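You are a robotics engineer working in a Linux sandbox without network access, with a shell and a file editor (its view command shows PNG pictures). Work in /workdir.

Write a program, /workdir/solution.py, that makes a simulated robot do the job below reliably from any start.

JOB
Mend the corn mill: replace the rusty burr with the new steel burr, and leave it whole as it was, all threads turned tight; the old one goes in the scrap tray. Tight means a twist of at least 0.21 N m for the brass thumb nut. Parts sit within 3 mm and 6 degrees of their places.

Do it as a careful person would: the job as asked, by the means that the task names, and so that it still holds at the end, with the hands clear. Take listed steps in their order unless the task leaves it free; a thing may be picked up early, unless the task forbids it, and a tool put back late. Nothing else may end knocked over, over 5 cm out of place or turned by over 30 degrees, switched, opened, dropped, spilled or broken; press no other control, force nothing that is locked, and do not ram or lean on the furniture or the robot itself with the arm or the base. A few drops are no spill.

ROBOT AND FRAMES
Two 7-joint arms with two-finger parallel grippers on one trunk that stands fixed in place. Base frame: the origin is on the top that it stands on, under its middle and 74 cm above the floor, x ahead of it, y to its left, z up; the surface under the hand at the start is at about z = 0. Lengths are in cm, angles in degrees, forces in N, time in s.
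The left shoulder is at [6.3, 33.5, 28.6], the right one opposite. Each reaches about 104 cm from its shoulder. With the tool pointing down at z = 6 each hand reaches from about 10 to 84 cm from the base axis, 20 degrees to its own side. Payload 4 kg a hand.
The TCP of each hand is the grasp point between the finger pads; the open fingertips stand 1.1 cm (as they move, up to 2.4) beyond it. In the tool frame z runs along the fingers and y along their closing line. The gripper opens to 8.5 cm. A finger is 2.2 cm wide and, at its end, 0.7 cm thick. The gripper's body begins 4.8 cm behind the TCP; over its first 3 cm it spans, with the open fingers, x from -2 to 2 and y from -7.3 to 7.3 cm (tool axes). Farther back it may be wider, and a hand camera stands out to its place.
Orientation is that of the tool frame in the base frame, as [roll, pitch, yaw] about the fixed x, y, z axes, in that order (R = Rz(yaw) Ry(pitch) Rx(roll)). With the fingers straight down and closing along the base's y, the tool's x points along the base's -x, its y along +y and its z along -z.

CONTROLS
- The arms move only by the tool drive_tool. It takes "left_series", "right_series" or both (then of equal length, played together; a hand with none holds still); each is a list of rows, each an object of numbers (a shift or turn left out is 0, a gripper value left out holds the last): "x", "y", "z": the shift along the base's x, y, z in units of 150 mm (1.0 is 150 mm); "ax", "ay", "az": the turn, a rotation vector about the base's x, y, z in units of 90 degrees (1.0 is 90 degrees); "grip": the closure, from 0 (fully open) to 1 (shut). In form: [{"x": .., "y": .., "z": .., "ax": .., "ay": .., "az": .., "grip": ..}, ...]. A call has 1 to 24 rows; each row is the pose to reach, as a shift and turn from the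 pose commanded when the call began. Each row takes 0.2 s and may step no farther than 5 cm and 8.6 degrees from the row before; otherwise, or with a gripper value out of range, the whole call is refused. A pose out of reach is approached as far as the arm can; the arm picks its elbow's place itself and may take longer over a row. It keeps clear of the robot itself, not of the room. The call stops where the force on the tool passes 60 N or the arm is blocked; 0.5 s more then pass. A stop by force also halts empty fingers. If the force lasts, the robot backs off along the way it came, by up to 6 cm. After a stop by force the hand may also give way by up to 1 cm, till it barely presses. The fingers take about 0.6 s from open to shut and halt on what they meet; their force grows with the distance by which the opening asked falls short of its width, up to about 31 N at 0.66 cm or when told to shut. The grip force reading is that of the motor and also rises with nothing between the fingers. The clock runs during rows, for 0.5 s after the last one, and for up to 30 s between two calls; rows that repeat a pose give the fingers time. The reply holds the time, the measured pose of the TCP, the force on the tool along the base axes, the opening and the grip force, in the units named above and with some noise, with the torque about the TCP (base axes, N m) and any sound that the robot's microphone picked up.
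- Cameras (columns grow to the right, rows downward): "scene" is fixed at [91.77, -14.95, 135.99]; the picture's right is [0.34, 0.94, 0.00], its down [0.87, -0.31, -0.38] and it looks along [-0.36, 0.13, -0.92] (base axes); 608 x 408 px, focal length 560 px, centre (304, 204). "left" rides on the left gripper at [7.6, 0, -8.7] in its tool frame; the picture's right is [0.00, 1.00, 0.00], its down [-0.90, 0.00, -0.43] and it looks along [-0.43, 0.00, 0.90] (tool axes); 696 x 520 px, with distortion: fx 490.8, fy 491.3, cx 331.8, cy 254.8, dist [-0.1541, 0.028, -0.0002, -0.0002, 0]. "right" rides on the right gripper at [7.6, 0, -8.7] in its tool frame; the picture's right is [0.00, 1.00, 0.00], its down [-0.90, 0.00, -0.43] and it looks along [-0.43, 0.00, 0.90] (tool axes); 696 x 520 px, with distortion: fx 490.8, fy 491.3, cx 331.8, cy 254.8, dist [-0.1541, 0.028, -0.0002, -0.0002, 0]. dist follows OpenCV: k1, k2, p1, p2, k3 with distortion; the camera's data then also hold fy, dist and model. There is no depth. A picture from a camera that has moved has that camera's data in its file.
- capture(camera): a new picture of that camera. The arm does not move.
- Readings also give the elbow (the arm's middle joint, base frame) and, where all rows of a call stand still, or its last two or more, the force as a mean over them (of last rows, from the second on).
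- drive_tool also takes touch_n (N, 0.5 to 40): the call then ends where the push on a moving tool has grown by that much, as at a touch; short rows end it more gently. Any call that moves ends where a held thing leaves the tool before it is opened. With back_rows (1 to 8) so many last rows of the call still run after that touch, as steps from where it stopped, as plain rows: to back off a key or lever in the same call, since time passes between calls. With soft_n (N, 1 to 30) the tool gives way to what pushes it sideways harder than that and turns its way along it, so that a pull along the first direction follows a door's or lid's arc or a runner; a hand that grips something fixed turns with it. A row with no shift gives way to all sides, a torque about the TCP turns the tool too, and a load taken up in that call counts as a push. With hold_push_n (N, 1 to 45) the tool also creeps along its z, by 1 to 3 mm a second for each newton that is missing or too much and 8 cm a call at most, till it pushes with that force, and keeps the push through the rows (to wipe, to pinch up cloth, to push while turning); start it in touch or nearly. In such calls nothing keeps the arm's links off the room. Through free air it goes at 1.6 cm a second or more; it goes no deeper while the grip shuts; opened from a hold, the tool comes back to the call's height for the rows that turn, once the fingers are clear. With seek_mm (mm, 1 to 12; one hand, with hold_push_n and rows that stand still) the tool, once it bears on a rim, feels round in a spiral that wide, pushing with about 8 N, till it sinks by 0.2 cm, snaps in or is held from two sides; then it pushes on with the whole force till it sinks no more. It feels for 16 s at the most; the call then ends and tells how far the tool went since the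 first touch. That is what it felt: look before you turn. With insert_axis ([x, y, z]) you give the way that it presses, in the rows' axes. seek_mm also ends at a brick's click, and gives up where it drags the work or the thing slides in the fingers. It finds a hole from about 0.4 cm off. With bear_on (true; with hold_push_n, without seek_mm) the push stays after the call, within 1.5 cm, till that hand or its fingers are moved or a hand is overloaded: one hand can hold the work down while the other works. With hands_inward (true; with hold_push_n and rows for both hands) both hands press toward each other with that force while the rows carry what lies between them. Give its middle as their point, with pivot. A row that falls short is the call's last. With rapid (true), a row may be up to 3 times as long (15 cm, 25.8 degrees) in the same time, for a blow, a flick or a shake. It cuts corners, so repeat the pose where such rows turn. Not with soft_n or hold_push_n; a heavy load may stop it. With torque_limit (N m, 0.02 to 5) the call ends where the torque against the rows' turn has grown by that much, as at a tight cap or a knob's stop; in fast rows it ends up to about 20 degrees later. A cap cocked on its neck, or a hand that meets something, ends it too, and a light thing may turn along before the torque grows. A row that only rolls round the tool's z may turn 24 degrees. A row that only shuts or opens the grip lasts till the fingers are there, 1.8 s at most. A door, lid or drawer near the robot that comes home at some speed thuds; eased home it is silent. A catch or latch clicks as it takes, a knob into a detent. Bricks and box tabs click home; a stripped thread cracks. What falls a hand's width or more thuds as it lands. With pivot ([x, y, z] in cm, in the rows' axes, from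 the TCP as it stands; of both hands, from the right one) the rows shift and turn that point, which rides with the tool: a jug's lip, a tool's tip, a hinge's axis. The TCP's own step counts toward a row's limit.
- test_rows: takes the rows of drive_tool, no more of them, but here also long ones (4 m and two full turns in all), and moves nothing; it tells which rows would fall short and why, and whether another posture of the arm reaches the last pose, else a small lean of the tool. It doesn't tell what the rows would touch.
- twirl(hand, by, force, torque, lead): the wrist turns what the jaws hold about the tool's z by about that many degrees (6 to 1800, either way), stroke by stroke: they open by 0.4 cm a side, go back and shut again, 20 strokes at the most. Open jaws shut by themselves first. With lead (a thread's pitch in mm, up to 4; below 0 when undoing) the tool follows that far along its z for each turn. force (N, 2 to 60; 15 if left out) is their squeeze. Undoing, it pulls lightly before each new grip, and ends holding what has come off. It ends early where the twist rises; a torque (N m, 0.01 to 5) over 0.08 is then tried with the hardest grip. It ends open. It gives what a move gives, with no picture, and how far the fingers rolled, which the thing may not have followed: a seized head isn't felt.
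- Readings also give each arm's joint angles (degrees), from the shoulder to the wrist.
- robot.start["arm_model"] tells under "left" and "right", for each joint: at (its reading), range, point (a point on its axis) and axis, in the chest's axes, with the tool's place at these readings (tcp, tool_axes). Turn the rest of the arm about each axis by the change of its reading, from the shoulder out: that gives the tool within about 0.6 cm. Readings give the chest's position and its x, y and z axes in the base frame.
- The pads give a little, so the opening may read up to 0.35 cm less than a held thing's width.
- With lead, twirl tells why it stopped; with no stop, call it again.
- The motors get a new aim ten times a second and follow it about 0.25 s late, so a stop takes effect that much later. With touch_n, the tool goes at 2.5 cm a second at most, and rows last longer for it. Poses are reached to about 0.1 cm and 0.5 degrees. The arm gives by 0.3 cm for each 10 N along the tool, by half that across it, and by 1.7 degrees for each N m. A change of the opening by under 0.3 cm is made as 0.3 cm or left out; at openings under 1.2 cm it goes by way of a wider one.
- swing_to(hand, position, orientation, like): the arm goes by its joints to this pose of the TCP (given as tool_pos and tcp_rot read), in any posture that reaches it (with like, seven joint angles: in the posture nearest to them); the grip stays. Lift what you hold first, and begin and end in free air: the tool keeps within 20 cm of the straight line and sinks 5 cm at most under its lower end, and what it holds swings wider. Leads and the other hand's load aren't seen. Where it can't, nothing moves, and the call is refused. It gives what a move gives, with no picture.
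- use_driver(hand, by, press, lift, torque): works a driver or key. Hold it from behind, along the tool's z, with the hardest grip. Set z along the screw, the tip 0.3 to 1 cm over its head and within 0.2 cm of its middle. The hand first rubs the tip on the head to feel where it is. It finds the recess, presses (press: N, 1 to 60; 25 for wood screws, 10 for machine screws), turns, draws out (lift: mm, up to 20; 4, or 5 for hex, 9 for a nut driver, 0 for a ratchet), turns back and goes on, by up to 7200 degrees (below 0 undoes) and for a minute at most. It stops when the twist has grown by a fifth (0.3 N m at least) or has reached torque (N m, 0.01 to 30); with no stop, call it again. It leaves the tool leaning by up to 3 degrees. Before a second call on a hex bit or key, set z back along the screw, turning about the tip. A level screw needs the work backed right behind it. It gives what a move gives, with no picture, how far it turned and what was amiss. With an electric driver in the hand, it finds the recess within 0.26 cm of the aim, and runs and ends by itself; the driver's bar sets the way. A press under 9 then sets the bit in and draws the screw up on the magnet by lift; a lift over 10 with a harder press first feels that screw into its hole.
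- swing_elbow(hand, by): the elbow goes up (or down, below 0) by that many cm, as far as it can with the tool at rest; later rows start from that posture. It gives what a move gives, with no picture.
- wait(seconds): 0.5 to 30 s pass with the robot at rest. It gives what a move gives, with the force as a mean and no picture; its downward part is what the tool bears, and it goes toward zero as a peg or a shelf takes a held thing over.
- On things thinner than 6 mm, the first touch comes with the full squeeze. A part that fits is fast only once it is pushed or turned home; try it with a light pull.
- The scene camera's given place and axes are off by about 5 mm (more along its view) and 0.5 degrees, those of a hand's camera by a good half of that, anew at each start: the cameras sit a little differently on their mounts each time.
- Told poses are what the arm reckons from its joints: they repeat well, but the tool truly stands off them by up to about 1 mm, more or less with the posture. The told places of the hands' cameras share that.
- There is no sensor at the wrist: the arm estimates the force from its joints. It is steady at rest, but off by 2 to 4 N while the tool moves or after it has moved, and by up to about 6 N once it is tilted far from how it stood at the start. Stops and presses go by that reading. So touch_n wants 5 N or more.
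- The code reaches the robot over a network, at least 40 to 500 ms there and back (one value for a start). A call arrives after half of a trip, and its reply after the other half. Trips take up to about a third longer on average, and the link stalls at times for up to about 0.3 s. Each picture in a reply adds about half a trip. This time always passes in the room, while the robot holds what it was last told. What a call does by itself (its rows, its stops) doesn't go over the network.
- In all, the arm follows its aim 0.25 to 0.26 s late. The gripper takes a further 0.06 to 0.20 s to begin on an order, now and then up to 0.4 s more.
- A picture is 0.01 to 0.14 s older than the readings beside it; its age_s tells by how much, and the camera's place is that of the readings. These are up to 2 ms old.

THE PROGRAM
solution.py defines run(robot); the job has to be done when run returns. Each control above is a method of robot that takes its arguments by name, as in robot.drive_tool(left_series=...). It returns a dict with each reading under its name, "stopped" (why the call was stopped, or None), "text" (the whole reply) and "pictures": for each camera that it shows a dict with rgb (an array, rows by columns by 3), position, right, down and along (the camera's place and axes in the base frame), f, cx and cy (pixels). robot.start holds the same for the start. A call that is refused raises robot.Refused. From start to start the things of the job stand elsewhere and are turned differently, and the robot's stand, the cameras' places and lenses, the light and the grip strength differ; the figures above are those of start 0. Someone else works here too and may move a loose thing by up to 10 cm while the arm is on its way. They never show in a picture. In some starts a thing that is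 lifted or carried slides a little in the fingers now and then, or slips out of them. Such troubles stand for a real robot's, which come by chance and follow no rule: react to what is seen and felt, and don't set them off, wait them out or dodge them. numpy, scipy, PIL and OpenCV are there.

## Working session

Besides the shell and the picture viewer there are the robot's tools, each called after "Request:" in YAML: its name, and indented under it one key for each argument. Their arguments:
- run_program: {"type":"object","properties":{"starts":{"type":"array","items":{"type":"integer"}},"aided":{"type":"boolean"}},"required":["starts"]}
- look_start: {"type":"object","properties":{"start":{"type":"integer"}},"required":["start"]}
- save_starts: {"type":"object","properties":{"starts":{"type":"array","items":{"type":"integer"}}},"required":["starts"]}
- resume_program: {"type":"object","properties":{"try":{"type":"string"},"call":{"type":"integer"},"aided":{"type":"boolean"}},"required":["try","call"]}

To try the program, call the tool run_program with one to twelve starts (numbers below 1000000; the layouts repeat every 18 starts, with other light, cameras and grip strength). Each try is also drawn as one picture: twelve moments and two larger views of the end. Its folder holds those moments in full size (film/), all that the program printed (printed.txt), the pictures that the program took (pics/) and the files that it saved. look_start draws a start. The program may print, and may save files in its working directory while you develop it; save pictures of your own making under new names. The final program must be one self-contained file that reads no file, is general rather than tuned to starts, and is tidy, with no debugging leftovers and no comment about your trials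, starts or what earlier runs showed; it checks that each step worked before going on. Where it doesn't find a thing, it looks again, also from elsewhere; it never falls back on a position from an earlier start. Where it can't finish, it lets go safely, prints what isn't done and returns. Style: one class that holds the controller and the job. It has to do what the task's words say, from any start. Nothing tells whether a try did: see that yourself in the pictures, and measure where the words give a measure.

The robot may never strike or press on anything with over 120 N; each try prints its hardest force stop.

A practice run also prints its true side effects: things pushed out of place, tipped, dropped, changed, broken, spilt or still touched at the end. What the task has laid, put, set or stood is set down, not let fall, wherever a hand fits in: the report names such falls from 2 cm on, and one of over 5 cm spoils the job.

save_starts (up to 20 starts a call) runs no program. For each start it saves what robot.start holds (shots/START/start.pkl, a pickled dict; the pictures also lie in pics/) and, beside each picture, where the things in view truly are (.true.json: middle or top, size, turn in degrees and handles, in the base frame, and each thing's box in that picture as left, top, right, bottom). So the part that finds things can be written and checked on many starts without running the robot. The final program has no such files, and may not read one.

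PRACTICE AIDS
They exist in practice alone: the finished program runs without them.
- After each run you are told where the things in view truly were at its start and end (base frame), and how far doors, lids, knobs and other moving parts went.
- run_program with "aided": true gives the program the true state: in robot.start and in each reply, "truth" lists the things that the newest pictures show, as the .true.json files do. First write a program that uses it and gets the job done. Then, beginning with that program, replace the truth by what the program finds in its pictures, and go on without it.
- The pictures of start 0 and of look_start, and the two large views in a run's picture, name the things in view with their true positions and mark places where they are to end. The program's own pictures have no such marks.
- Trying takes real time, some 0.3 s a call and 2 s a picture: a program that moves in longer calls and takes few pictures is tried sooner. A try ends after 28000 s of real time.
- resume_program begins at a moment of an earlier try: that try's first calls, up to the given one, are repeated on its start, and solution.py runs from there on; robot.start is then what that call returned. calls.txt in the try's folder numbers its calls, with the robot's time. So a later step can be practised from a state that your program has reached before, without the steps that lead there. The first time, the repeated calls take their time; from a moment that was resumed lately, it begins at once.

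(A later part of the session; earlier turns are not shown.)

```bash
cd /workdir; sed -n 421,793p src/b_job.py
```

```text
        R = hand.R @ self.hold.R
        return SimpleNamespace(p=hand.p + hand.R @ self.hold.p, R=R, yaw=bearing(R[:, 0]))

    def hold_as(self, at):
        hand = hand_at(self.measured())
        self.hold = SimpleNamespace(p=(at.p - hand.p) @ hand.R, R=hand.R.T @ at.R)

    def holding(self, p, yaw):
        """The pose that holds the part upright at a place."""
        R = turn(yaw * UP) @ self.hold.R.T
        roll, pitch, azimuth = Rotation.from_matrix(R).as_euler('xyz', degrees=True)
        return np.array([*(p - R @ self.hold.p), self.aim[3] + wrap(azimuth - self.aim[3]), -pitch, wrap(roll - 180)])

    def check_hold(self):
        name = self.held
        if name and ('left the tool' in (self.reply['stopped'] or '') or self.read('gripper_width') < PARTS[name].width - 0.6):
            at = self.held_at()
            self.at[name], self.held = placing(at.p, at.yaw), None
            self.mislaid.add(name)
            raise RuntimeError(f'the {name} has slipped out of the fingers')

    def gauge(self):
        """Measure how the held part sits in the fingers; tells whether it was seen there."""
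        views, thing, guess, spin = [self.look()], SHAPES[self.held], self.held_at(), PARTS[self.held].spin
        for slide, tilt in ((0.8, 10), (1.6, 25)):
            fit = search(views, thing, guess, [slide, 0.3, slide, 1, tilt, spin], self.aim[3])
            if abs(fit.x[4]) < 2.5:
                fit = refine(views, thing, guess, [0.4, 0.15, 0.4, 0, 0, spin / 2], self.aim[3], fit.x[:6] * [1, 1, 1, 0, 0, 1])
            if plausible(fit):
                self.hold_as(fit)
                return True
        return False

    def reach_for(self, name, grip, poses):
        """Bring the open fingers round a part, with a look from higher up and another at the last moment."""
        at = self.at[name]
        grasp = self.travel(poses, 7, at.p, grip.opening + 1)
        side = grasp[3] - at.yaw
        for height, leeway in ((2.5, 1.5), (0.0, 1.0)):
            at = self.confirm(name, leeway)
            grasp = grasp_of(grip, at, at.yaw + side)
            if height:
                self.move(raised(grasp, height), opening=grip.opening)
        self.move(raised(grasp, 2))
        if not self.move(grasp, step=1.0, touch_n=10) and self.aim[2] > grasp[2] + 0.3:
            raise RuntimeError(f'the fingers met something at the {name}')

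    def pinch(self, name):
        if abs(self.jaws(0) - PARTS[name].width) > 0.3:
            raise RuntimeError(f'the fingers did not close on the {name}')

    def lift(self):
        at = self.held_at()
        self.move(raised(self.aim, max(SPINDLE_TOP + 1.5 - at.p[2], 0) if self.on_spindle(at) else 3), step=1.5)

    def take(self, name, grip=None):
        if self.held == name:
            return
        grip = grip or PARTS[name]
        self.reach_for(name, grip, grasps(grip, self.where(name)))
        self.pinch(name)
        self.hold_as(self.at[name])
        self.hold.p[1], self.held = 0.0, name
        if not self.gauge():
            self.held = None
            raise RuntimeError(f'the {name} does not sit right in the fingers')
        del self.at[name]
        self.lift()

    def carry(self, p, yaws, height):
        """Bring the held part to a height over a place, turned as suits the arm best; returns its yaw."""
        pose = self.travel([self.holding(p, yaw) for yaw in yaws], height, p)
        return bearing((tool_axes(pose) @ self.hold.R)[:, 0])

    def lower(self, floor):
        """Let the held part down till it is borne; tells whether that was at the height expected."""
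        for _ in range(3):
            before = self.held_at().p[2]
            borne = not self.move(raised(self.aim, floor - 0.4 - before), step=0.6, touch_n=7)
            self.gauge()
            if self.held_at().p[2] < floor + (0.45 if borne else 0.15):
                return True
            if self.held_at().p[2] > before - 0.2:
                break
        return False

    def let_go(self, p):
        """Open on a part that stands at a place, draw back and see that it has stayed."""
        name, self.held = self.held, None
        self.at[name] = placing(p, self.held_at().yaw)
        self.jaws(PARTS[name].opening)
        self.move(raised(self.aim, 7))
        return self.confirm(name, 1.5)

    def set_down(self, p, yaw):
        self.gauge()
        self.move(self.holding(p + 3 * UP, yaw))
        if not self.lower(p[2]):
            return False
        self.let_go(p)
        return True

    def ease_on(self, seat, yaw):
        """Slide the held part down the spindle, feeling for the bore and then for the flats where it sticks."""
        if self.lower(seat):
            return True
        self.call('drive_tool', **self.series([self.aim] * 3), hold_push_n=10, seek_mm=2.5, insert_axis=[0, 0, -1])
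        self.aim = self.measured()
        if self.lower(seat):
            return True
        for spin in (7, -7, 14, -14, 21, -21) if self.held in ('steel burr', 'crank') else ():
            p = self.held_at().p + 0.3 * UP
            self.move(raised(self.aim, 0.3), self.holding(p, yaw + spin))
            if self.lower(seat):
                return True
        return False

    # ------------------------------------------------------------ the job

    def outlooks(self):
        """Views of the top, each with the place and the reach to search: the scene camera's first, then the hands'."""
        ahead = placing((45, 0, 0))
        yield view_of(self.robot.start['pictures']['scene']), ahead, 55
        for hand in SIDES:
            self.use(hand)
        yield self.look_at_scene(), ahead, 55
        for hand, side in SIDES.items():
            self.use(hand)
            for azimuth in (-20, 25, 65):
                p = self.shoulder * [1, 1, 0] + 48 * unit(-side * azimuth)
                self.swing_over(p)
                yield self.look(), placing(p), 35

    def find_mill(self):
        """Find the mill and the leaflet, and choose the arm that reaches the one without passing over the other."""
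        for view, guess, reach in self.outlooks():
            if self.sight('mill', view, guess, reach):
                break
        else:
            raise RuntimeError('the mill is nowhere to be seen')
        mill = self.at['mill']
        self.first_sight = view, mill.p
        self.sight('leaflet', view, mill, 55)

        def hindrance(hand):
            arm = np.linspace([6.3, 33.5 * SIDES[hand], 0], mill.p, 20)
            blocked = 'leaflet' in self.at and beside(arm, spread_out(POSTS['leaflet'], self.at['leaflet'])).min() < 3
            return abs(np.linalg.norm(arm[0] - mill.p) - 50) + 20 * blocked

        self.use(min(SIDES, key=hindrance))

    def measure_mill(self):
        """Measure the mill from several sides, which also tells how the hand's camera really sits, and take stock."""
        self.mount, rough = np.zeros(6), self.at['mill']
        self.regroup()
        views = [self.look()]
        if not self.sight('mill', views[0], rough, 5):
            raise RuntimeError('the hand does not see the mill')
        if not self.sight('leaflet', views[0], self.at.get('leaflet', rough), 8 if 'leaflet' in self.at else 55):
            self.sight('leaflet', self.look_at_scene(), rough, 55)
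        mill = self.at['mill']
        over = pose_of(mill.p + 27 * UP, self.outward(mill.p))
        self.move(over)
        low = raised(over, PARTS['nut'].seat + PARTS['nut'].height - 27)
        spans = [next((a for a in way * np.array([150, 125, 100, 75]) if self.reachable([low, raised(low, 0, a)])), way * 50)
                 for way in (-1, 1)]
        self.stroke = over[3] + np.array(spans)
        for height, spin in ((0, spans[1] * 2 / 3), (0, 0), (-3, spans[0] / 2), (-3, spans[0])):
            self.move(raised(over, height, spin))
            views.append(self.look())
        fit = refine(views, SHAPES['mill'], mill, [0.5, 0.5, 0.1, 0, 0, 2], mount_doubt=[0.25] * 6,
                     reaches=(14, 12, 10, 8, 6, 4, 3, 2, 2))
        if not plausible(fit):
            raise RuntimeError('the views of the mill do not agree')
        self.mount, self.at['mill'] = fit.x[6:], placing(fit.p * [1, 1, 0], fit.yaw)
        mill, views = self.at['mill'], [remounted(view, self.mount) for view in views]
        first_view, first_place = self.first_sight
        first_view = remounted(first_view, np.pad((mill.p - first_place) @ first_view.R, (0, 3)))
        for name in ('nut', 'crank', 'hopper', 'rusty burr'):
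            self.at[name] = placing(mill.p + PARTS[name].seat * UP, mill.yaw)
        for name in ('tray', 'steel burr'):
            if not any(self.sight(name, view, mill, 45) for view in (views[0], first_view)):
                self.mislaid.add(name)
        self.map_table(views)

    def make_room(self):
        for name in ('tray', 'steel burr'):
            self.where(name)
        self.spots = {}
        for name in ('hopper', 'crank', 'nut'):
            self.choose_spot(name)

    def reach_for_nut(self, azimuth):
        grip = PARTS['nut']
        self.reach_for('nut', grip, [grasp_of(grip, self.where('nut'), azimuth)])

    def turn_nut(self, start, end, **feel):
        """One stroke of the wrist that follows the thread; the fingers first go back to its start."""
        level = pose_of([*self.at['mill'].p[:2], self.aim[2]], self.aim[3])
        if abs(self.aim[3] - start) > 5:
            self.jaws(3.9)
        if np.any(level != self.aim):
            self.move(level)
        if abs(self.aim[3] - start) > 5:
            self.move(raised(level, 0, start - level[3]), spin=23.5)
        self.pinch('nut')
        return self.move(raised(self.aim, LEAD * (end - start) / 360, end - start), spin=20, **feel)

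    def undo_nut(self):
        """Turn the nut up its thread till a light pull lifts it off."""
        if self.held or not self.on_spindle(self.where('nut')):
            return
        grip = PARTS['nut']
        self.reach_for_nut(self.stroke[0])
        while self.aim[2] - grip.height < THREAD_START + 0.7:
            self.turn_nut(*self.stroke)
            level = self.aim
            if level[2] - grip.height > THREAD_START + 0.08:
                if self.move(raised(level, 0.7), step=0.25, touch_n=7):
                    self.hold_as(placing(self.aim[:3] - grip.height * UP))
                    self.held = 'nut'
                    del self.at['nut']
                    return
                self.move(level)
        raise RuntimeError('the nut does not come off')

    def lay_aside(self, name, grip=None):
        if name not in self.spots:
            self.choose_spot(name)
        spot = self.spots[name]
        if not self.held and np.linalg.norm(self.where(name).p - spot.p) < 1.5:
            return
        self.take(name, grip)
        yaw = self.carry(spot.p, [spot.yaw] if name == 'crank' else range(0, 360, 15), 3.5)
        if not self.set_down(spot.p, yaw):
            self.table.room[np.linalg.norm(self.table.cells - spot.p, axis=2) < 5 + POSTS[name][0][3]] = 0
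            del self.spots[name]
            raise RuntimeError(f'something lies where the {name} was to go')

    def scrap(self):
        """Lay the rusty burr in the middle of the tray."""
        name = 'rusty burr'
        self.where('tray')
        if not self.held and self.floor_under(self.where(name).p) == TRAY_FLOOR:
            return
        self.take(name)
        yaw = self.carry(self.at['tray'].p + TRAY_FLOOR * UP, range(0, 360, 10), 8)
        self.move(self.holding(self.confirm('tray', 2).p + 3.9 * UP, yaw))
        if not self.set_down(self.confirm('tray', 2).p + TRAY_FLOOR * UP, yaw):
            raise RuntimeError('the burr did not reach the floor of the tray')
        if self.floor_under(self.at[name].p) != TRAY_FLOOR:
            raise RuntimeError('the burr is not in the tray')

    def seated(self, name, seat):
        at = self.where(name)
        askew = abs(wrap(at.yaw - self.at['mill'].yaw - CRANK_DRAG)) if name == 'crank' else 0
        return self.on_spindle(at) and at.p[2] < seat + 0.35 and askew < 2.8

    def cramped(self, name):
        """Whether the burr lies where the slanting hand can't well get at it."""
        at = self.at[name]
        options = self.ranked(grasps(BURR, at), BURR.opening + 1, self.posts(at.p))
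        return not self.on_spindle(at) and min((cost for cost, _ in options), default=99) > 8

    def install(self, name):
        """Put a part on the spindle, turned as it was; the nut comes to rest on the start of its thread."""
        mill, period = self.at['mill'], SHAPES[name].period
        seat = THREAD_START if name == 'nut' else PARTS[name].seat
        if not self.held and self.seated(name, seat):
            return
        if not self.held and name == 'steel burr' and self.cramped(name):
            self.lay_aside(name, BURR_FROM_ABOVE)
        if self.held and abs(self.holding(mill.p, 0)[4]) < PARTS[name].lean / 2:
            self.lay_aside(name)
        self.take(name)
        yaw = self.carry(mill.p + seat * UP, mill.yaw + np.arange(0, 360, period or 15), SPINDLE_TOP + 1.5 - seat)
        for height in (0.9, 0.5):
            self.gauge()
            self.move(self.holding(mill.p + (SPINDLE_TOP + height) * UP, yaw), step=1.0)
        if not self.ease_on(seat, yaw):
            raise RuntimeError(f'the {name} does not go down the spindle')
        if name == 'crank':
            self.move(self.holding(self.held_at().p, mill.yaw + CRANK_DRAG))
        self.let_go(mill.p + seat * UP)
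        self.spots.pop(name, None)
        if not self.seated(name, seat):
            raise RuntimeError(f'the {name} does not sit on its seat')

    def run_nut_down(self):
        """Turn the nut on in long strokes, stopping well short of its seat."""
        span = self.stroke[1] - self.stroke[0]
        self.install('nut')
        self.reach_for_nut(self.stroke[1])
        while self.run_down + span < 360 * (THREAD_START - PARTS['nut'].seat - 0.05) / LEAD:
            self.run_down += span
            if not self.turn_nut(*self.stroke[::-1], torque_limit=0.45):
                break
        self.at['nut'] = placing(self.aim[:3] - PARTS['nut'].height * UP)
        self.jaws(PARTS['nut'].opening)
        self.move(raised(self.aim, 7))

    def tighten_nut(self):
        """Twirl the nut till it bears the twist twice over."""
        self.reach_for_nut(self.stroke @ [0.3, 0.7])
        tight = 0
        for twist in TWISTS:
            reply = self.call('twirl', hand=self.hand, by=540, force=20, torque=twist, lead=10 * LEAD)
            self.take_bearings()
            tight = tight + 1 if 'torque asked' in (reply['stopped'] or '') else 0
            if tight == 2:
                break
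        self.move(raised(self.aim, 7))
        if tight < 2 or self.confirm('nut', 1).p[2] > PARTS['nut'].seat:
            raise RuntimeError('the nut is not tight on its seat')

    def inspect(self):
        """See that the old burr is still in the tray and the mill whole, and end with the hand high up."""
        self.mislaid.add('tray')
        self.where('tray')
        self.confirm('rusty burr', 11)
        self.scrap()
        mill = self.at['mill']
        if not plausible(refine([self.look_down_on(mill.p + 4 * UP)], SHAPES['mill'], mill, [0.2, 0.2, 0.1, 0, 0, 2])):
            raise RuntimeError('the mill does not look whole')

    def recover(self):
        """Get the hand, with the part that it holds, clear of the work."""
        if self.held:
            self.lift()
        elif self.hand and self.aim[2] < 26:
            if self.read('grasp_force') > 5:
                self.jaws(self.read('gripper_width') + 1)
            self.move(raised(self.aim, 7))

    def give_up(self):
        """Set down what is held, and draw back."""
        if self.held:
            self.attempt(self.lay_aside, self.held)
        self.works(self.recover)

    def works(self, step, *arguments):
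        try:
            step(*arguments)
        except (RuntimeError, self.robot.Refused) as trouble:
            print(f'Trouble: {trouble}')
            return False
        return True

    def attempt(self, *step):
        for _ in range(8):
            if self.works(*step):
                return True
            self.works(self.recover)
        return False

    def run(self):
        steps = [('find the mill', self.find_mill), ('measure the mill', self.measure_mill),
                 ('find room for the parts', self.make_room), ('undo the nut', self.undo_nut),
                 *((f'take the {name} off', self.lay_aside, name) for name in ('nut', 'crank', 'hopper')),
                 ('put the rusty burr in the tray', self.scrap),
                 *((f'fit the {name}', self.install, name) for name in ('steel burr', 'hopper', 'crank')),
                 ('screw the nut on', self.run_nut_down), ('tighten the nut', self.tighten_nut),
                 ('check the work', self.inspect)]
        for index, (_, *step) in enumerate(steps):
            if not self.attempt(*step):
                self.give_up()
                print('Not done: ' + ', '.join(title for title, *_ in steps[index:]) + '.')
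                return
        print('The mill is mended.')


def run(robot):
    MillMender(robot).run()
```

Request:
run_program:
  starts: [36,37,38,39,40,41,42,43,44,45,46,47]
  aided: true

```text
start 36: the program ran to its end; ended at 171 s after 81 calls; force stops 0; side effects: none; picture: runs/012_start36/film.png
truly, at the start (base frame, cm): steel burr middle [43.7, 14.8, 1.1], turned 132.0 degrees; mill hopper middle [42.4, -2.8, 10.0], turned 45.0 degrees; mill crank middle [45.9, 0.6, 16.7], turned 45.0 degrees; brass thumb nut middle [42.4, -2.8, 16.5], turned 45.0 degrees; rusty burr middle [42.4, -2.8, 7.3], turned 45.0 degrees; scrap top [62.2, 19.3, 0.4], turned 50.0 degrees; leaflet middle [21.2, 18.6, 13.3], turned 36.0 degrees
truly, at the end (base frame, cm): steel burr middle [43.7, 14.8, 1.1], turned 132.0 degrees; mill hopper middle [42.4, -2.8, 10.0], turned 45.0 degrees; mill crank middle [45.9, 0.8, 16.4], turned 47.0 degrees; brass thumb nut middle [42.4, -2.8, 17.3], turned -66.0 degrees; rusty burr middle [42.4, -2.8, 7.3], turned 45.0 degrees; scrap top [62.2, 19.3, 0.4], turned 50.0 degrees; leaflet middle [21.2, 18.6, 13.3], turned 36.0 degrees; scrap tray middle [62.2, 19.3, 1.3], turned 50.0 degrees
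t140 Trouble: dropped
t170 Trouble: the crank is not where it was
t170 end

start 37: the program ran to its end; ended at 281 s after 203 calls; force stops 0; side effects: cm burr old was dropped, not set down; cm burr was dropped, not set down; cm hopper was dropped, not set down; cm nut was dropped, not set down; cm crank was dropped, not set down; picture: runs/012_start37/film.png
truly, at the start (base frame, cm): steel burr middle [50.7, -37.2, 1.1], turned 46.0 degrees; mill hopper middle [43.0, -27.0, 10.0], turned 0.0 degrees; mill crank middle [47.9, -27.0, 16.7], turned 0.0 degrees; brass thumb nut middle [43.0, -27.0, 16.5], turned 0.0 degrees; rusty burr middle [43.0, -27.0, 7.3], turned 0.0 degrees; scrap top [69.5, -23.3, 0.4], turned -31.0 degrees; leaflet middle [46.1, 15.1, 13.3], turned 12.0 degrees
truly, at the end (base frame, cm): steel burr middle [51.0, -37.5, 1.1], turned 46.0 degrees; mill hopper middle [38.9, -15.8, 3.8], turned -22.0 degrees; mill crank middle [58.2, -16.3, 1.7], turned -131.0 degrees; brass thumb nut middle [48.5, -19.7, 1.1], turned -54.0 degrees; rusty burr middle [57.2, -27.3, 1.1], turned 104.0 degrees; scrap top [69.5, -23.3, 0.4], turned -31.0 degrees; scrap tray middle [69.5, -23.3, 1.3], turned -31.0 degrees
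t124 Trouble: dropped
t163 Trouble: dropped
t196 Trouble: dropped
t229 Trouble: dropped
t263 Trouble: dropped
t281 end

start 38: the program ran to its end; ended at 294 s after 214 calls; force stops 0; side effects: cm burr old on the floor; cm burr old was dropped, not set down; cm hopper was dropped, not set down; cm nut was dropped, not set down; picture: runs/012_start38/film.png
truly, at the start (base frame, cm): steel burr middle [40.7, 13.4, 1.1], turned -77.0 degrees; mill hopper middle [49.5, 4.2, 10.0], turned 45.0 degrees; mill crank middle [53.0, 7.7, 16.7], turned 45.0 degrees; brass thumb nut middle [49.5, 4.2, 16.5], turned 45.0 degrees; rusty burr middle [49.5, 4.2, 7.3], turned 45.0 degrees; scrap top [68.2, 19.8, 0.4], turned 69.0 degrees; leaflet middle [21.5, 17.8, 13.3], turned 41.0 degrees
truly, at the end (base frame, cm): steel burr middle [41.1, 13.4, 1.1], turned -78.0 degrees; mill hopper middle [40.9, -2.6, 4.3], turned 40.0 degrees; mill crank middle [43.1, -14.2, 2.7], turned -136.0 degrees; brass thumb nut middle [38.7, 6.9, 0.9], turned 47.0 degrees; rusty burr middle [1331.9, 704.1, -71.2], turned 30.0 degrees; scrap top [70.2, 22.4, 0.4], turned 64.0 degrees; leaflet middle [21.5, 17.8, 13.3], turned 41.0 degrees; scrap tray middle [70.2, 22.4, 1.3], turned 64.0 degrees
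t138 Trouble: dropped
t170 Trouble: dropped
t229 Trouble: dropped
t256 Trouble: dropped
t277 Trouble: dropped
t294 end

start 39: the program ran to its end; ended at 300 s after 197 calls; force stops 0; side effects: cm burr old was dropped, not set down; cm crank was dropped, not set down; cm burr was dropped, not set down; cm hopper was dropped, not set down; picture: runs/012_start39/film.png
truly, at the start (base frame, cm): steel burr middle [55.3, 2.9, 1.1], turned -92.0 degrees; mill hopper middle [42.4, -2.8, 10.0], turned 45.0 degrees; mill crank middle [45.9, 0.6, 16.7], turned 45.0 degrees; brass thumb nut middle [42.4, -2.8, 16.5], turned 45.0 degrees; rusty burr middle [42.4, -2.8, 7.3], turned 45.0 degrees; scrap top [67.4, 15.9, 0.4], turned 83.0 degrees; leaflet middle [25.2, 15.7, 13.3], turned 50.0 degrees
truly, at the end (base frame, cm): steel burr middle [55.3, 1.3, 1.1], turned -93.0 degrees; mill hopper middle [28.0, -30.3, 1.7], turned -120.0 degrees; mill crank middle [49.8, 27.3, 1.7], turned -60.0 degrees; brass thumb nut middle [22.4, -21.5, 1.6], turned -59.0 degrees; rusty burr middle [42.4, -2.8, 7.3], turned 46.0 degrees; scrap top [67.4, 15.9, 0.4], turned 83.0 degrees; scrap tray middle [67.4, 15.9, 1.3], turned 83.0 degrees; leaflet middle [25.2, 15.7, 13.3], turned 50.0 degrees
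t132 Trouble: dropped
t166 Trouble: dropped
t206 Trouble: dropped
t246 Trouble: dropped
t278 Trouble: dropped
t300 end

start 40: the program ran to its end; ended at 159 s after 82 calls; force stops 0; side effects: none; picture: runs/012_start40/film.png
truly, at the start (base frame, cm): steel burr middle [62.4, -12.4, 1.1], turned -3.0 degrees; mill hopper middle [53.0, -27.0, 10.0], turned 0.0 degrees; mill crank middle [57.9, -27.0, 16.7], turned 0.0 degrees; brass thumb nut middle [53.0, -27.0, 16.5], turned 0.0 degrees; rusty burr middle [53.0, -27.0, 7.3], turned 0.0 degrees; scrap top [77.7, -30.2, 0.4], turned 0.0 degrees; leaflet middle [54.1, 15.4, 13.3], turned 12.0 degrees
truly, at the end (base frame, cm): steel burr middle [62.4, -12.4, 1.1], turned -3.0 degrees; mill hopper middle [53.0, -27.0, 10.0], turned 0.0 degrees; mill crank middle [58.0, -26.9, 16.4], turned 2.0 degrees; brass thumb nut middle [53.0, -27.0, 17.3], turned -121.0 degrees; rusty burr middle [53.0, -27.0, 7.3], turned 0.0 degrees; scrap top [77.7, -30.2, 0.4], turned 0.0 degrees; scrap tray middle [77.7, -30.2, 1.3], turned 0.0 degrees; leaflet middle [54.1, 15.4, 13.3], turned 12.0 degrees
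t133 Trouble: dropped
t159 Trouble: the crank is not where it was
t159 end

start 41: the program ran to its end; ended at 299 s after 196 calls; force stops 0; side effects: cm burr old was dropped, not set down; cm hopper was dropped, not set down; cm crank was dropped, not set down; cm nut was dropped, not set down; picture: runs/012_start41/film.png
truly, at the start (base frame, cm): steel burr middle [53.5, -35.9, 1.1], turned -42.0 degrees; mill hopper middle [43.0, -27.0, 10.0], turned 0.0 degrees; mill crank middle [47.9, -27.0, 16.7], turned 0.0 degrees; brass thumb nut middle [43.0, -27.0, 16.5], turned 0.0 degrees; rusty burr middle [43.0, -27.0, 7.3], turned 0.0 degrees; scrap top [72.1, -18.8, 0.4], turned -19.0 degrees; leaflet middle [53.5, 5.4, 13.3], turned -12.0 degrees
truly, at the end (base frame, cm): 
t129 Trouble: dropped
t175 Trouble: dropped
t218 Trouble: dropped
t239 Trouble: the arm finds no way there
t271 Trouble: dropped
t299 Trouble: the steel burr has moved
t299 end

start 42: the program ran to its end; ended at 315 s after 222 calls; force stops 0; side effects: cm burr old was dropped, not set down; cm nut was dropped, not set down; cm burr was dropped, not set down; cm hopper was dropped, not set down; picture: runs/012_start42/film.png
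truly, at the start (base frame, cm): steel burr middle [67.1, -35.2, 1.1], turned -121.0 degrees; mill hopper middle [53.0, -27.0, 10.0], turned 0.0 degrees; mill crank middle [57.9, -27.0, 16.7], turned 0.0 degrees; brass thumb nut middle [53.0, -27.0, 16.5], turned 0.0 degrees; rusty burr middle [53.0, -27.0, 7.3], turned 0.0 degrees; scrap top [83.4, -18.6, 0.4], turned -30.0 degrees; leaflet middle [55.3, 10.6, 13.3], turned 19.0 degrees
truly, at the end (base frame, cm): steel burr middle [66.7, -35.2, 1.1], turned -121.0 degrees; mill hopper middle [25.1, -9.5, 3.8], turned 159.0 degrees; mill crank middle [68.6, -20.2, 2.7], turned -60.0 degrees; brass thumb nut middle [57.7, 0.2, 1.5], turned -115.0 degrees; rusty burr middle [66.0, -28.1, 1.1], turned -88.0 degrees; scrap top [83.4, -18.6, 0.4], turned -30.0 degrees; scrap tray middle [83.4, -18.6, 1.3], turned -30.0 degrees; leaflet middle [55.3, 10.6, 13.3], turned 19.0 degrees
t131 Trouble: dropped
t169 Trouble: dropped
t229 Trouble: dropped
t262 Trouble: dropped
t297 Trouble: dropped
t314 end

start 43: the program ran to its end; ended at 293 s after 205 calls; force stops 0; side effects: cm burr old was dropped, not set down; cm hopper was dropped, not set down; cm nut was dropped, not set down; cm crank was dropped, not set down; picture: runs/012_start43/film.png
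truly, at the start (base frame, cm): steel burr middle [58.7, -28.4, 1.1], turned -14.0 degrees; mill hopper middle [43.0, -27.0, 10.0], turned 0.0 degrees; mill crank middle [47.9, -27.0, 16.7], turned 0.0 degrees; brass thumb nut middle [43.0, -27.0, 16.5], turned 0.0 degrees; rusty burr middle [43.0, -27.0, 7.3], turned 0.0 degrees; scrap top [74.9, -29.9, 0.4], turned -37.0 degrees; leaflet middle [53.1, 7.0, 13.3], turned -14.0 degrees
truly, at the end (base frame, cm): steel burr middle [58.5, -28.8, 1.1], turned -75.0 degrees; mill hopper middle [6.0, -21.5, 3.8], turned -1.0 degrees; mill crank middle [66.7, -20.8, 1.2], turned 93.0 degrees; brass thumb nut middle [55.9, -13.4, 0.9], turned -152.0 degrees; rusty burr middle [43.0, -27.0, 7.3], turned -1.0 degrees; scrap top [74.9, -29.9, 0.4], turned -37.0 degrees; scrap tray middle [74.9, -29.9, 1.3], turned -37.0 degrees; leaflet middle [53.1, 7.0, 13.3], turned -14.0 degrees
t124 Trouble: dropped
t164 Trouble: dropped
t197 Trouble: dropped
t212 Trouble: the arm finds no way there
t230 Trouble: the arm finds no way there
t245 Trouble: dropped
t275 Trouble: dropped
t293 end

start 44: the program ran to its end; ended at 167 s after 80 calls; force stops 0; side effects: none; picture: runs/012_start44/film.png
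truly, at the start (base frame, cm): steel burr middle [54.2, -12.4, 1.1], turned -76.0 degrees; mill hopper middle [53.0, -27.0, 10.0], turned 0.0 degrees; mill crank middle [57.9, -27.0, 16.7], turned 0.0 degrees; brass thumb nut middle [53.0, -27.0, 16.5], turned 0.0 degrees; rusty burr middle [53.0, -27.0, 7.3], turned 0.0 degrees; scrap top [79.0, -22.0, 0.4], turned 10.0 degrees; leaflet middle [55.1, 6.2, 13.3], turned -6.0 degrees
truly, at the end (base frame, cm): steel burr middle [54.2, -12.4, 1.1], turned -76.0 degrees; mill hopper middle [53.0, -27.0, 10.0], turned 0.0 degrees; mill crank middle [58.0, -26.8, 16.4], turned 2.0 degrees; brass thumb nut middle [53.0, -27.0, 17.3], turned -126.0 degrees; rusty burr middle [53.0, -27.0, 7.3], turned 0.0 degrees; scrap top [79.0, -22.0, 0.4], turned 10.0 degrees; scrap tray middle [79.0, -22.0, 1.3], turned 10.0 degrees; leaflet middle [55.1, 6.2, 13.3], turned -6.0 degrees
t139 Trouble: dropped
t167 Trouble: the crank is not where it was
t167 end

start 45: the program ran to its end; ended at 182 s after 80 calls; force stops 0; side effects: none; picture: runs/012_start45/film.png
truly, at the start (base frame, cm): steel burr middle [57.8, -27.8, 1.1], turned 33.0 degrees; mill hopper middle [43.0, -27.0, 10.0], turned 0.0 degrees; mill crank middle [47.9, -27.0, 16.7], turned 0.0 degrees; brass thumb nut middle [43.0, -27.0, 16.5], turned 0.0 degrees; rusty burr middle [43.0, -27.0, 7.3], turned 0.0 degrees; scrap top [73.1, -32.3, 0.4], turned 3.0 degrees; leaflet middle [45.5, 4.6, 13.3], turned -20.0 degrees
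truly, at the end (base frame, cm): steel burr middle [57.8, -27.8, 1.1], turned 33.0 degrees; mill hopper middle [43.0, -27.1, 10.0], turned -2.0 degrees; mill crank middle [47.9, -27.0, 16.6], turned 1.0 degrees; brass thumb nut middle [43.1, -24.9, 9.9], turned -179.0 degrees; rusty burr middle [43.0, -27.0, 7.3], turned 0.0 degrees; scrap top [73.1, -32.3, 0.4], turned 3.0 degrees; leaflet middle [45.5, 4.6, 13.3], turned -20.0 degrees; scrap tray middle [73.1, -32.3, 1.3], turned 3.0 degrees
t146 Trouble: dropped
t182 Trouble: the arm fell short
t182 end

start 46: the program ran to its end; ended at 341 s after 210 calls; force stops 0; side effects: cm burr old was dropped, not set down; picture: runs/012_start46/film.png
truly, at the start (base frame, cm): steel burr middle [26.2, -12.5, 1.1], turned -32.0 degrees; mill hopper middle [17.0, -17.0, 10.0], turned 90.0 degrees; mill crank middle [17.0, -12.1, 16.7], turned 90.0 degrees; brass thumb nut middle [17.0, -17.0, 16.5], turned 90.0 degrees; rusty burr middle [17.0, -17.0, 7.3], turned 90.0 degrees; scrap top [14.6, 9.8, 0.4], turned -79.0 degrees
truly, at the end (base frame, cm): steel burr middle [25.9, -11.9, 1.1], turned -30.0 degrees; mill hopper middle [3.5, -22.0, 5.0], turned 85.0 degrees; mill crank middle [29.4, 16.9, 1.4], turned -101.0 degrees; brass thumb nut middle [25.4, -37.9, 0.9], turned -132.0 degrees; rusty burr middle [17.0, -17.0, 7.3], turned 93.0 degrees; scrap top [14.6, 9.8, 0.4], turned -79.0 degrees; scrap tray middle [14.6, 9.8, 1.3], turned -79.0 degrees
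t143 Trouble: dropped
t184 Trouble: dropped
t225 Trouble: dropped
t270 Trouble: dropped
t317 Trouble: dropped
t340 end

start 47: the program ran to its end; ended at 322 s after 221 calls; force stops 0; side effects: cm burr on the floor; cm nut on the floor; cm burr old was dropped, not set down; cm burr was dropped, not set down; cm nut was dropped, not set down; cm hopper was dropped, not set down; picture: runs/012_start47/film.png
truly, at the start (base frame, cm): steel burr middle [48.0, -36.3, 1.1], turned 92.0 degrees; mill hopper middle [43.0, -27.0, 10.0], turned 0.0 degrees; mill crank middle [47.9, -27.0, 16.7], turned 0.0 degrees; brass thumb nut middle [43.0, -27.0, 16.5], turned 0.0 degrees; rusty burr middle [43.0, -27.0, 7.3], turned 0.0 degrees; scrap top [70.1, -22.5, 0.4], turned 34.0 degrees; leaflet middle [49.8, 13.7, 13.3], turned 18.0 degrees
truly, at the end (base frame, cm): mill hopper middle [47.1, -7.3, 4.9], turned 171.0 degrees; mill crank middle [56.0, -11.1, 2.7], turned 90.0 degrees; brass thumb nut middle [279.8, -322.2, -72.4], turned -131.0 degrees; rusty burr middle [58.7, -25.3, 1.1], turned 10.0 degrees; scrap top [70.1, -22.5, 0.4], turned 34.0 degrees
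t122 Trouble: dropped
t146 Trouble: dropped
t212 Trouble: dropped
t249 Trouble: dropped
t294 Trouble: dropped
t308 Trouble: the arm finds no way there
t322 Trouble: the arm finds no way there
t322 end
```

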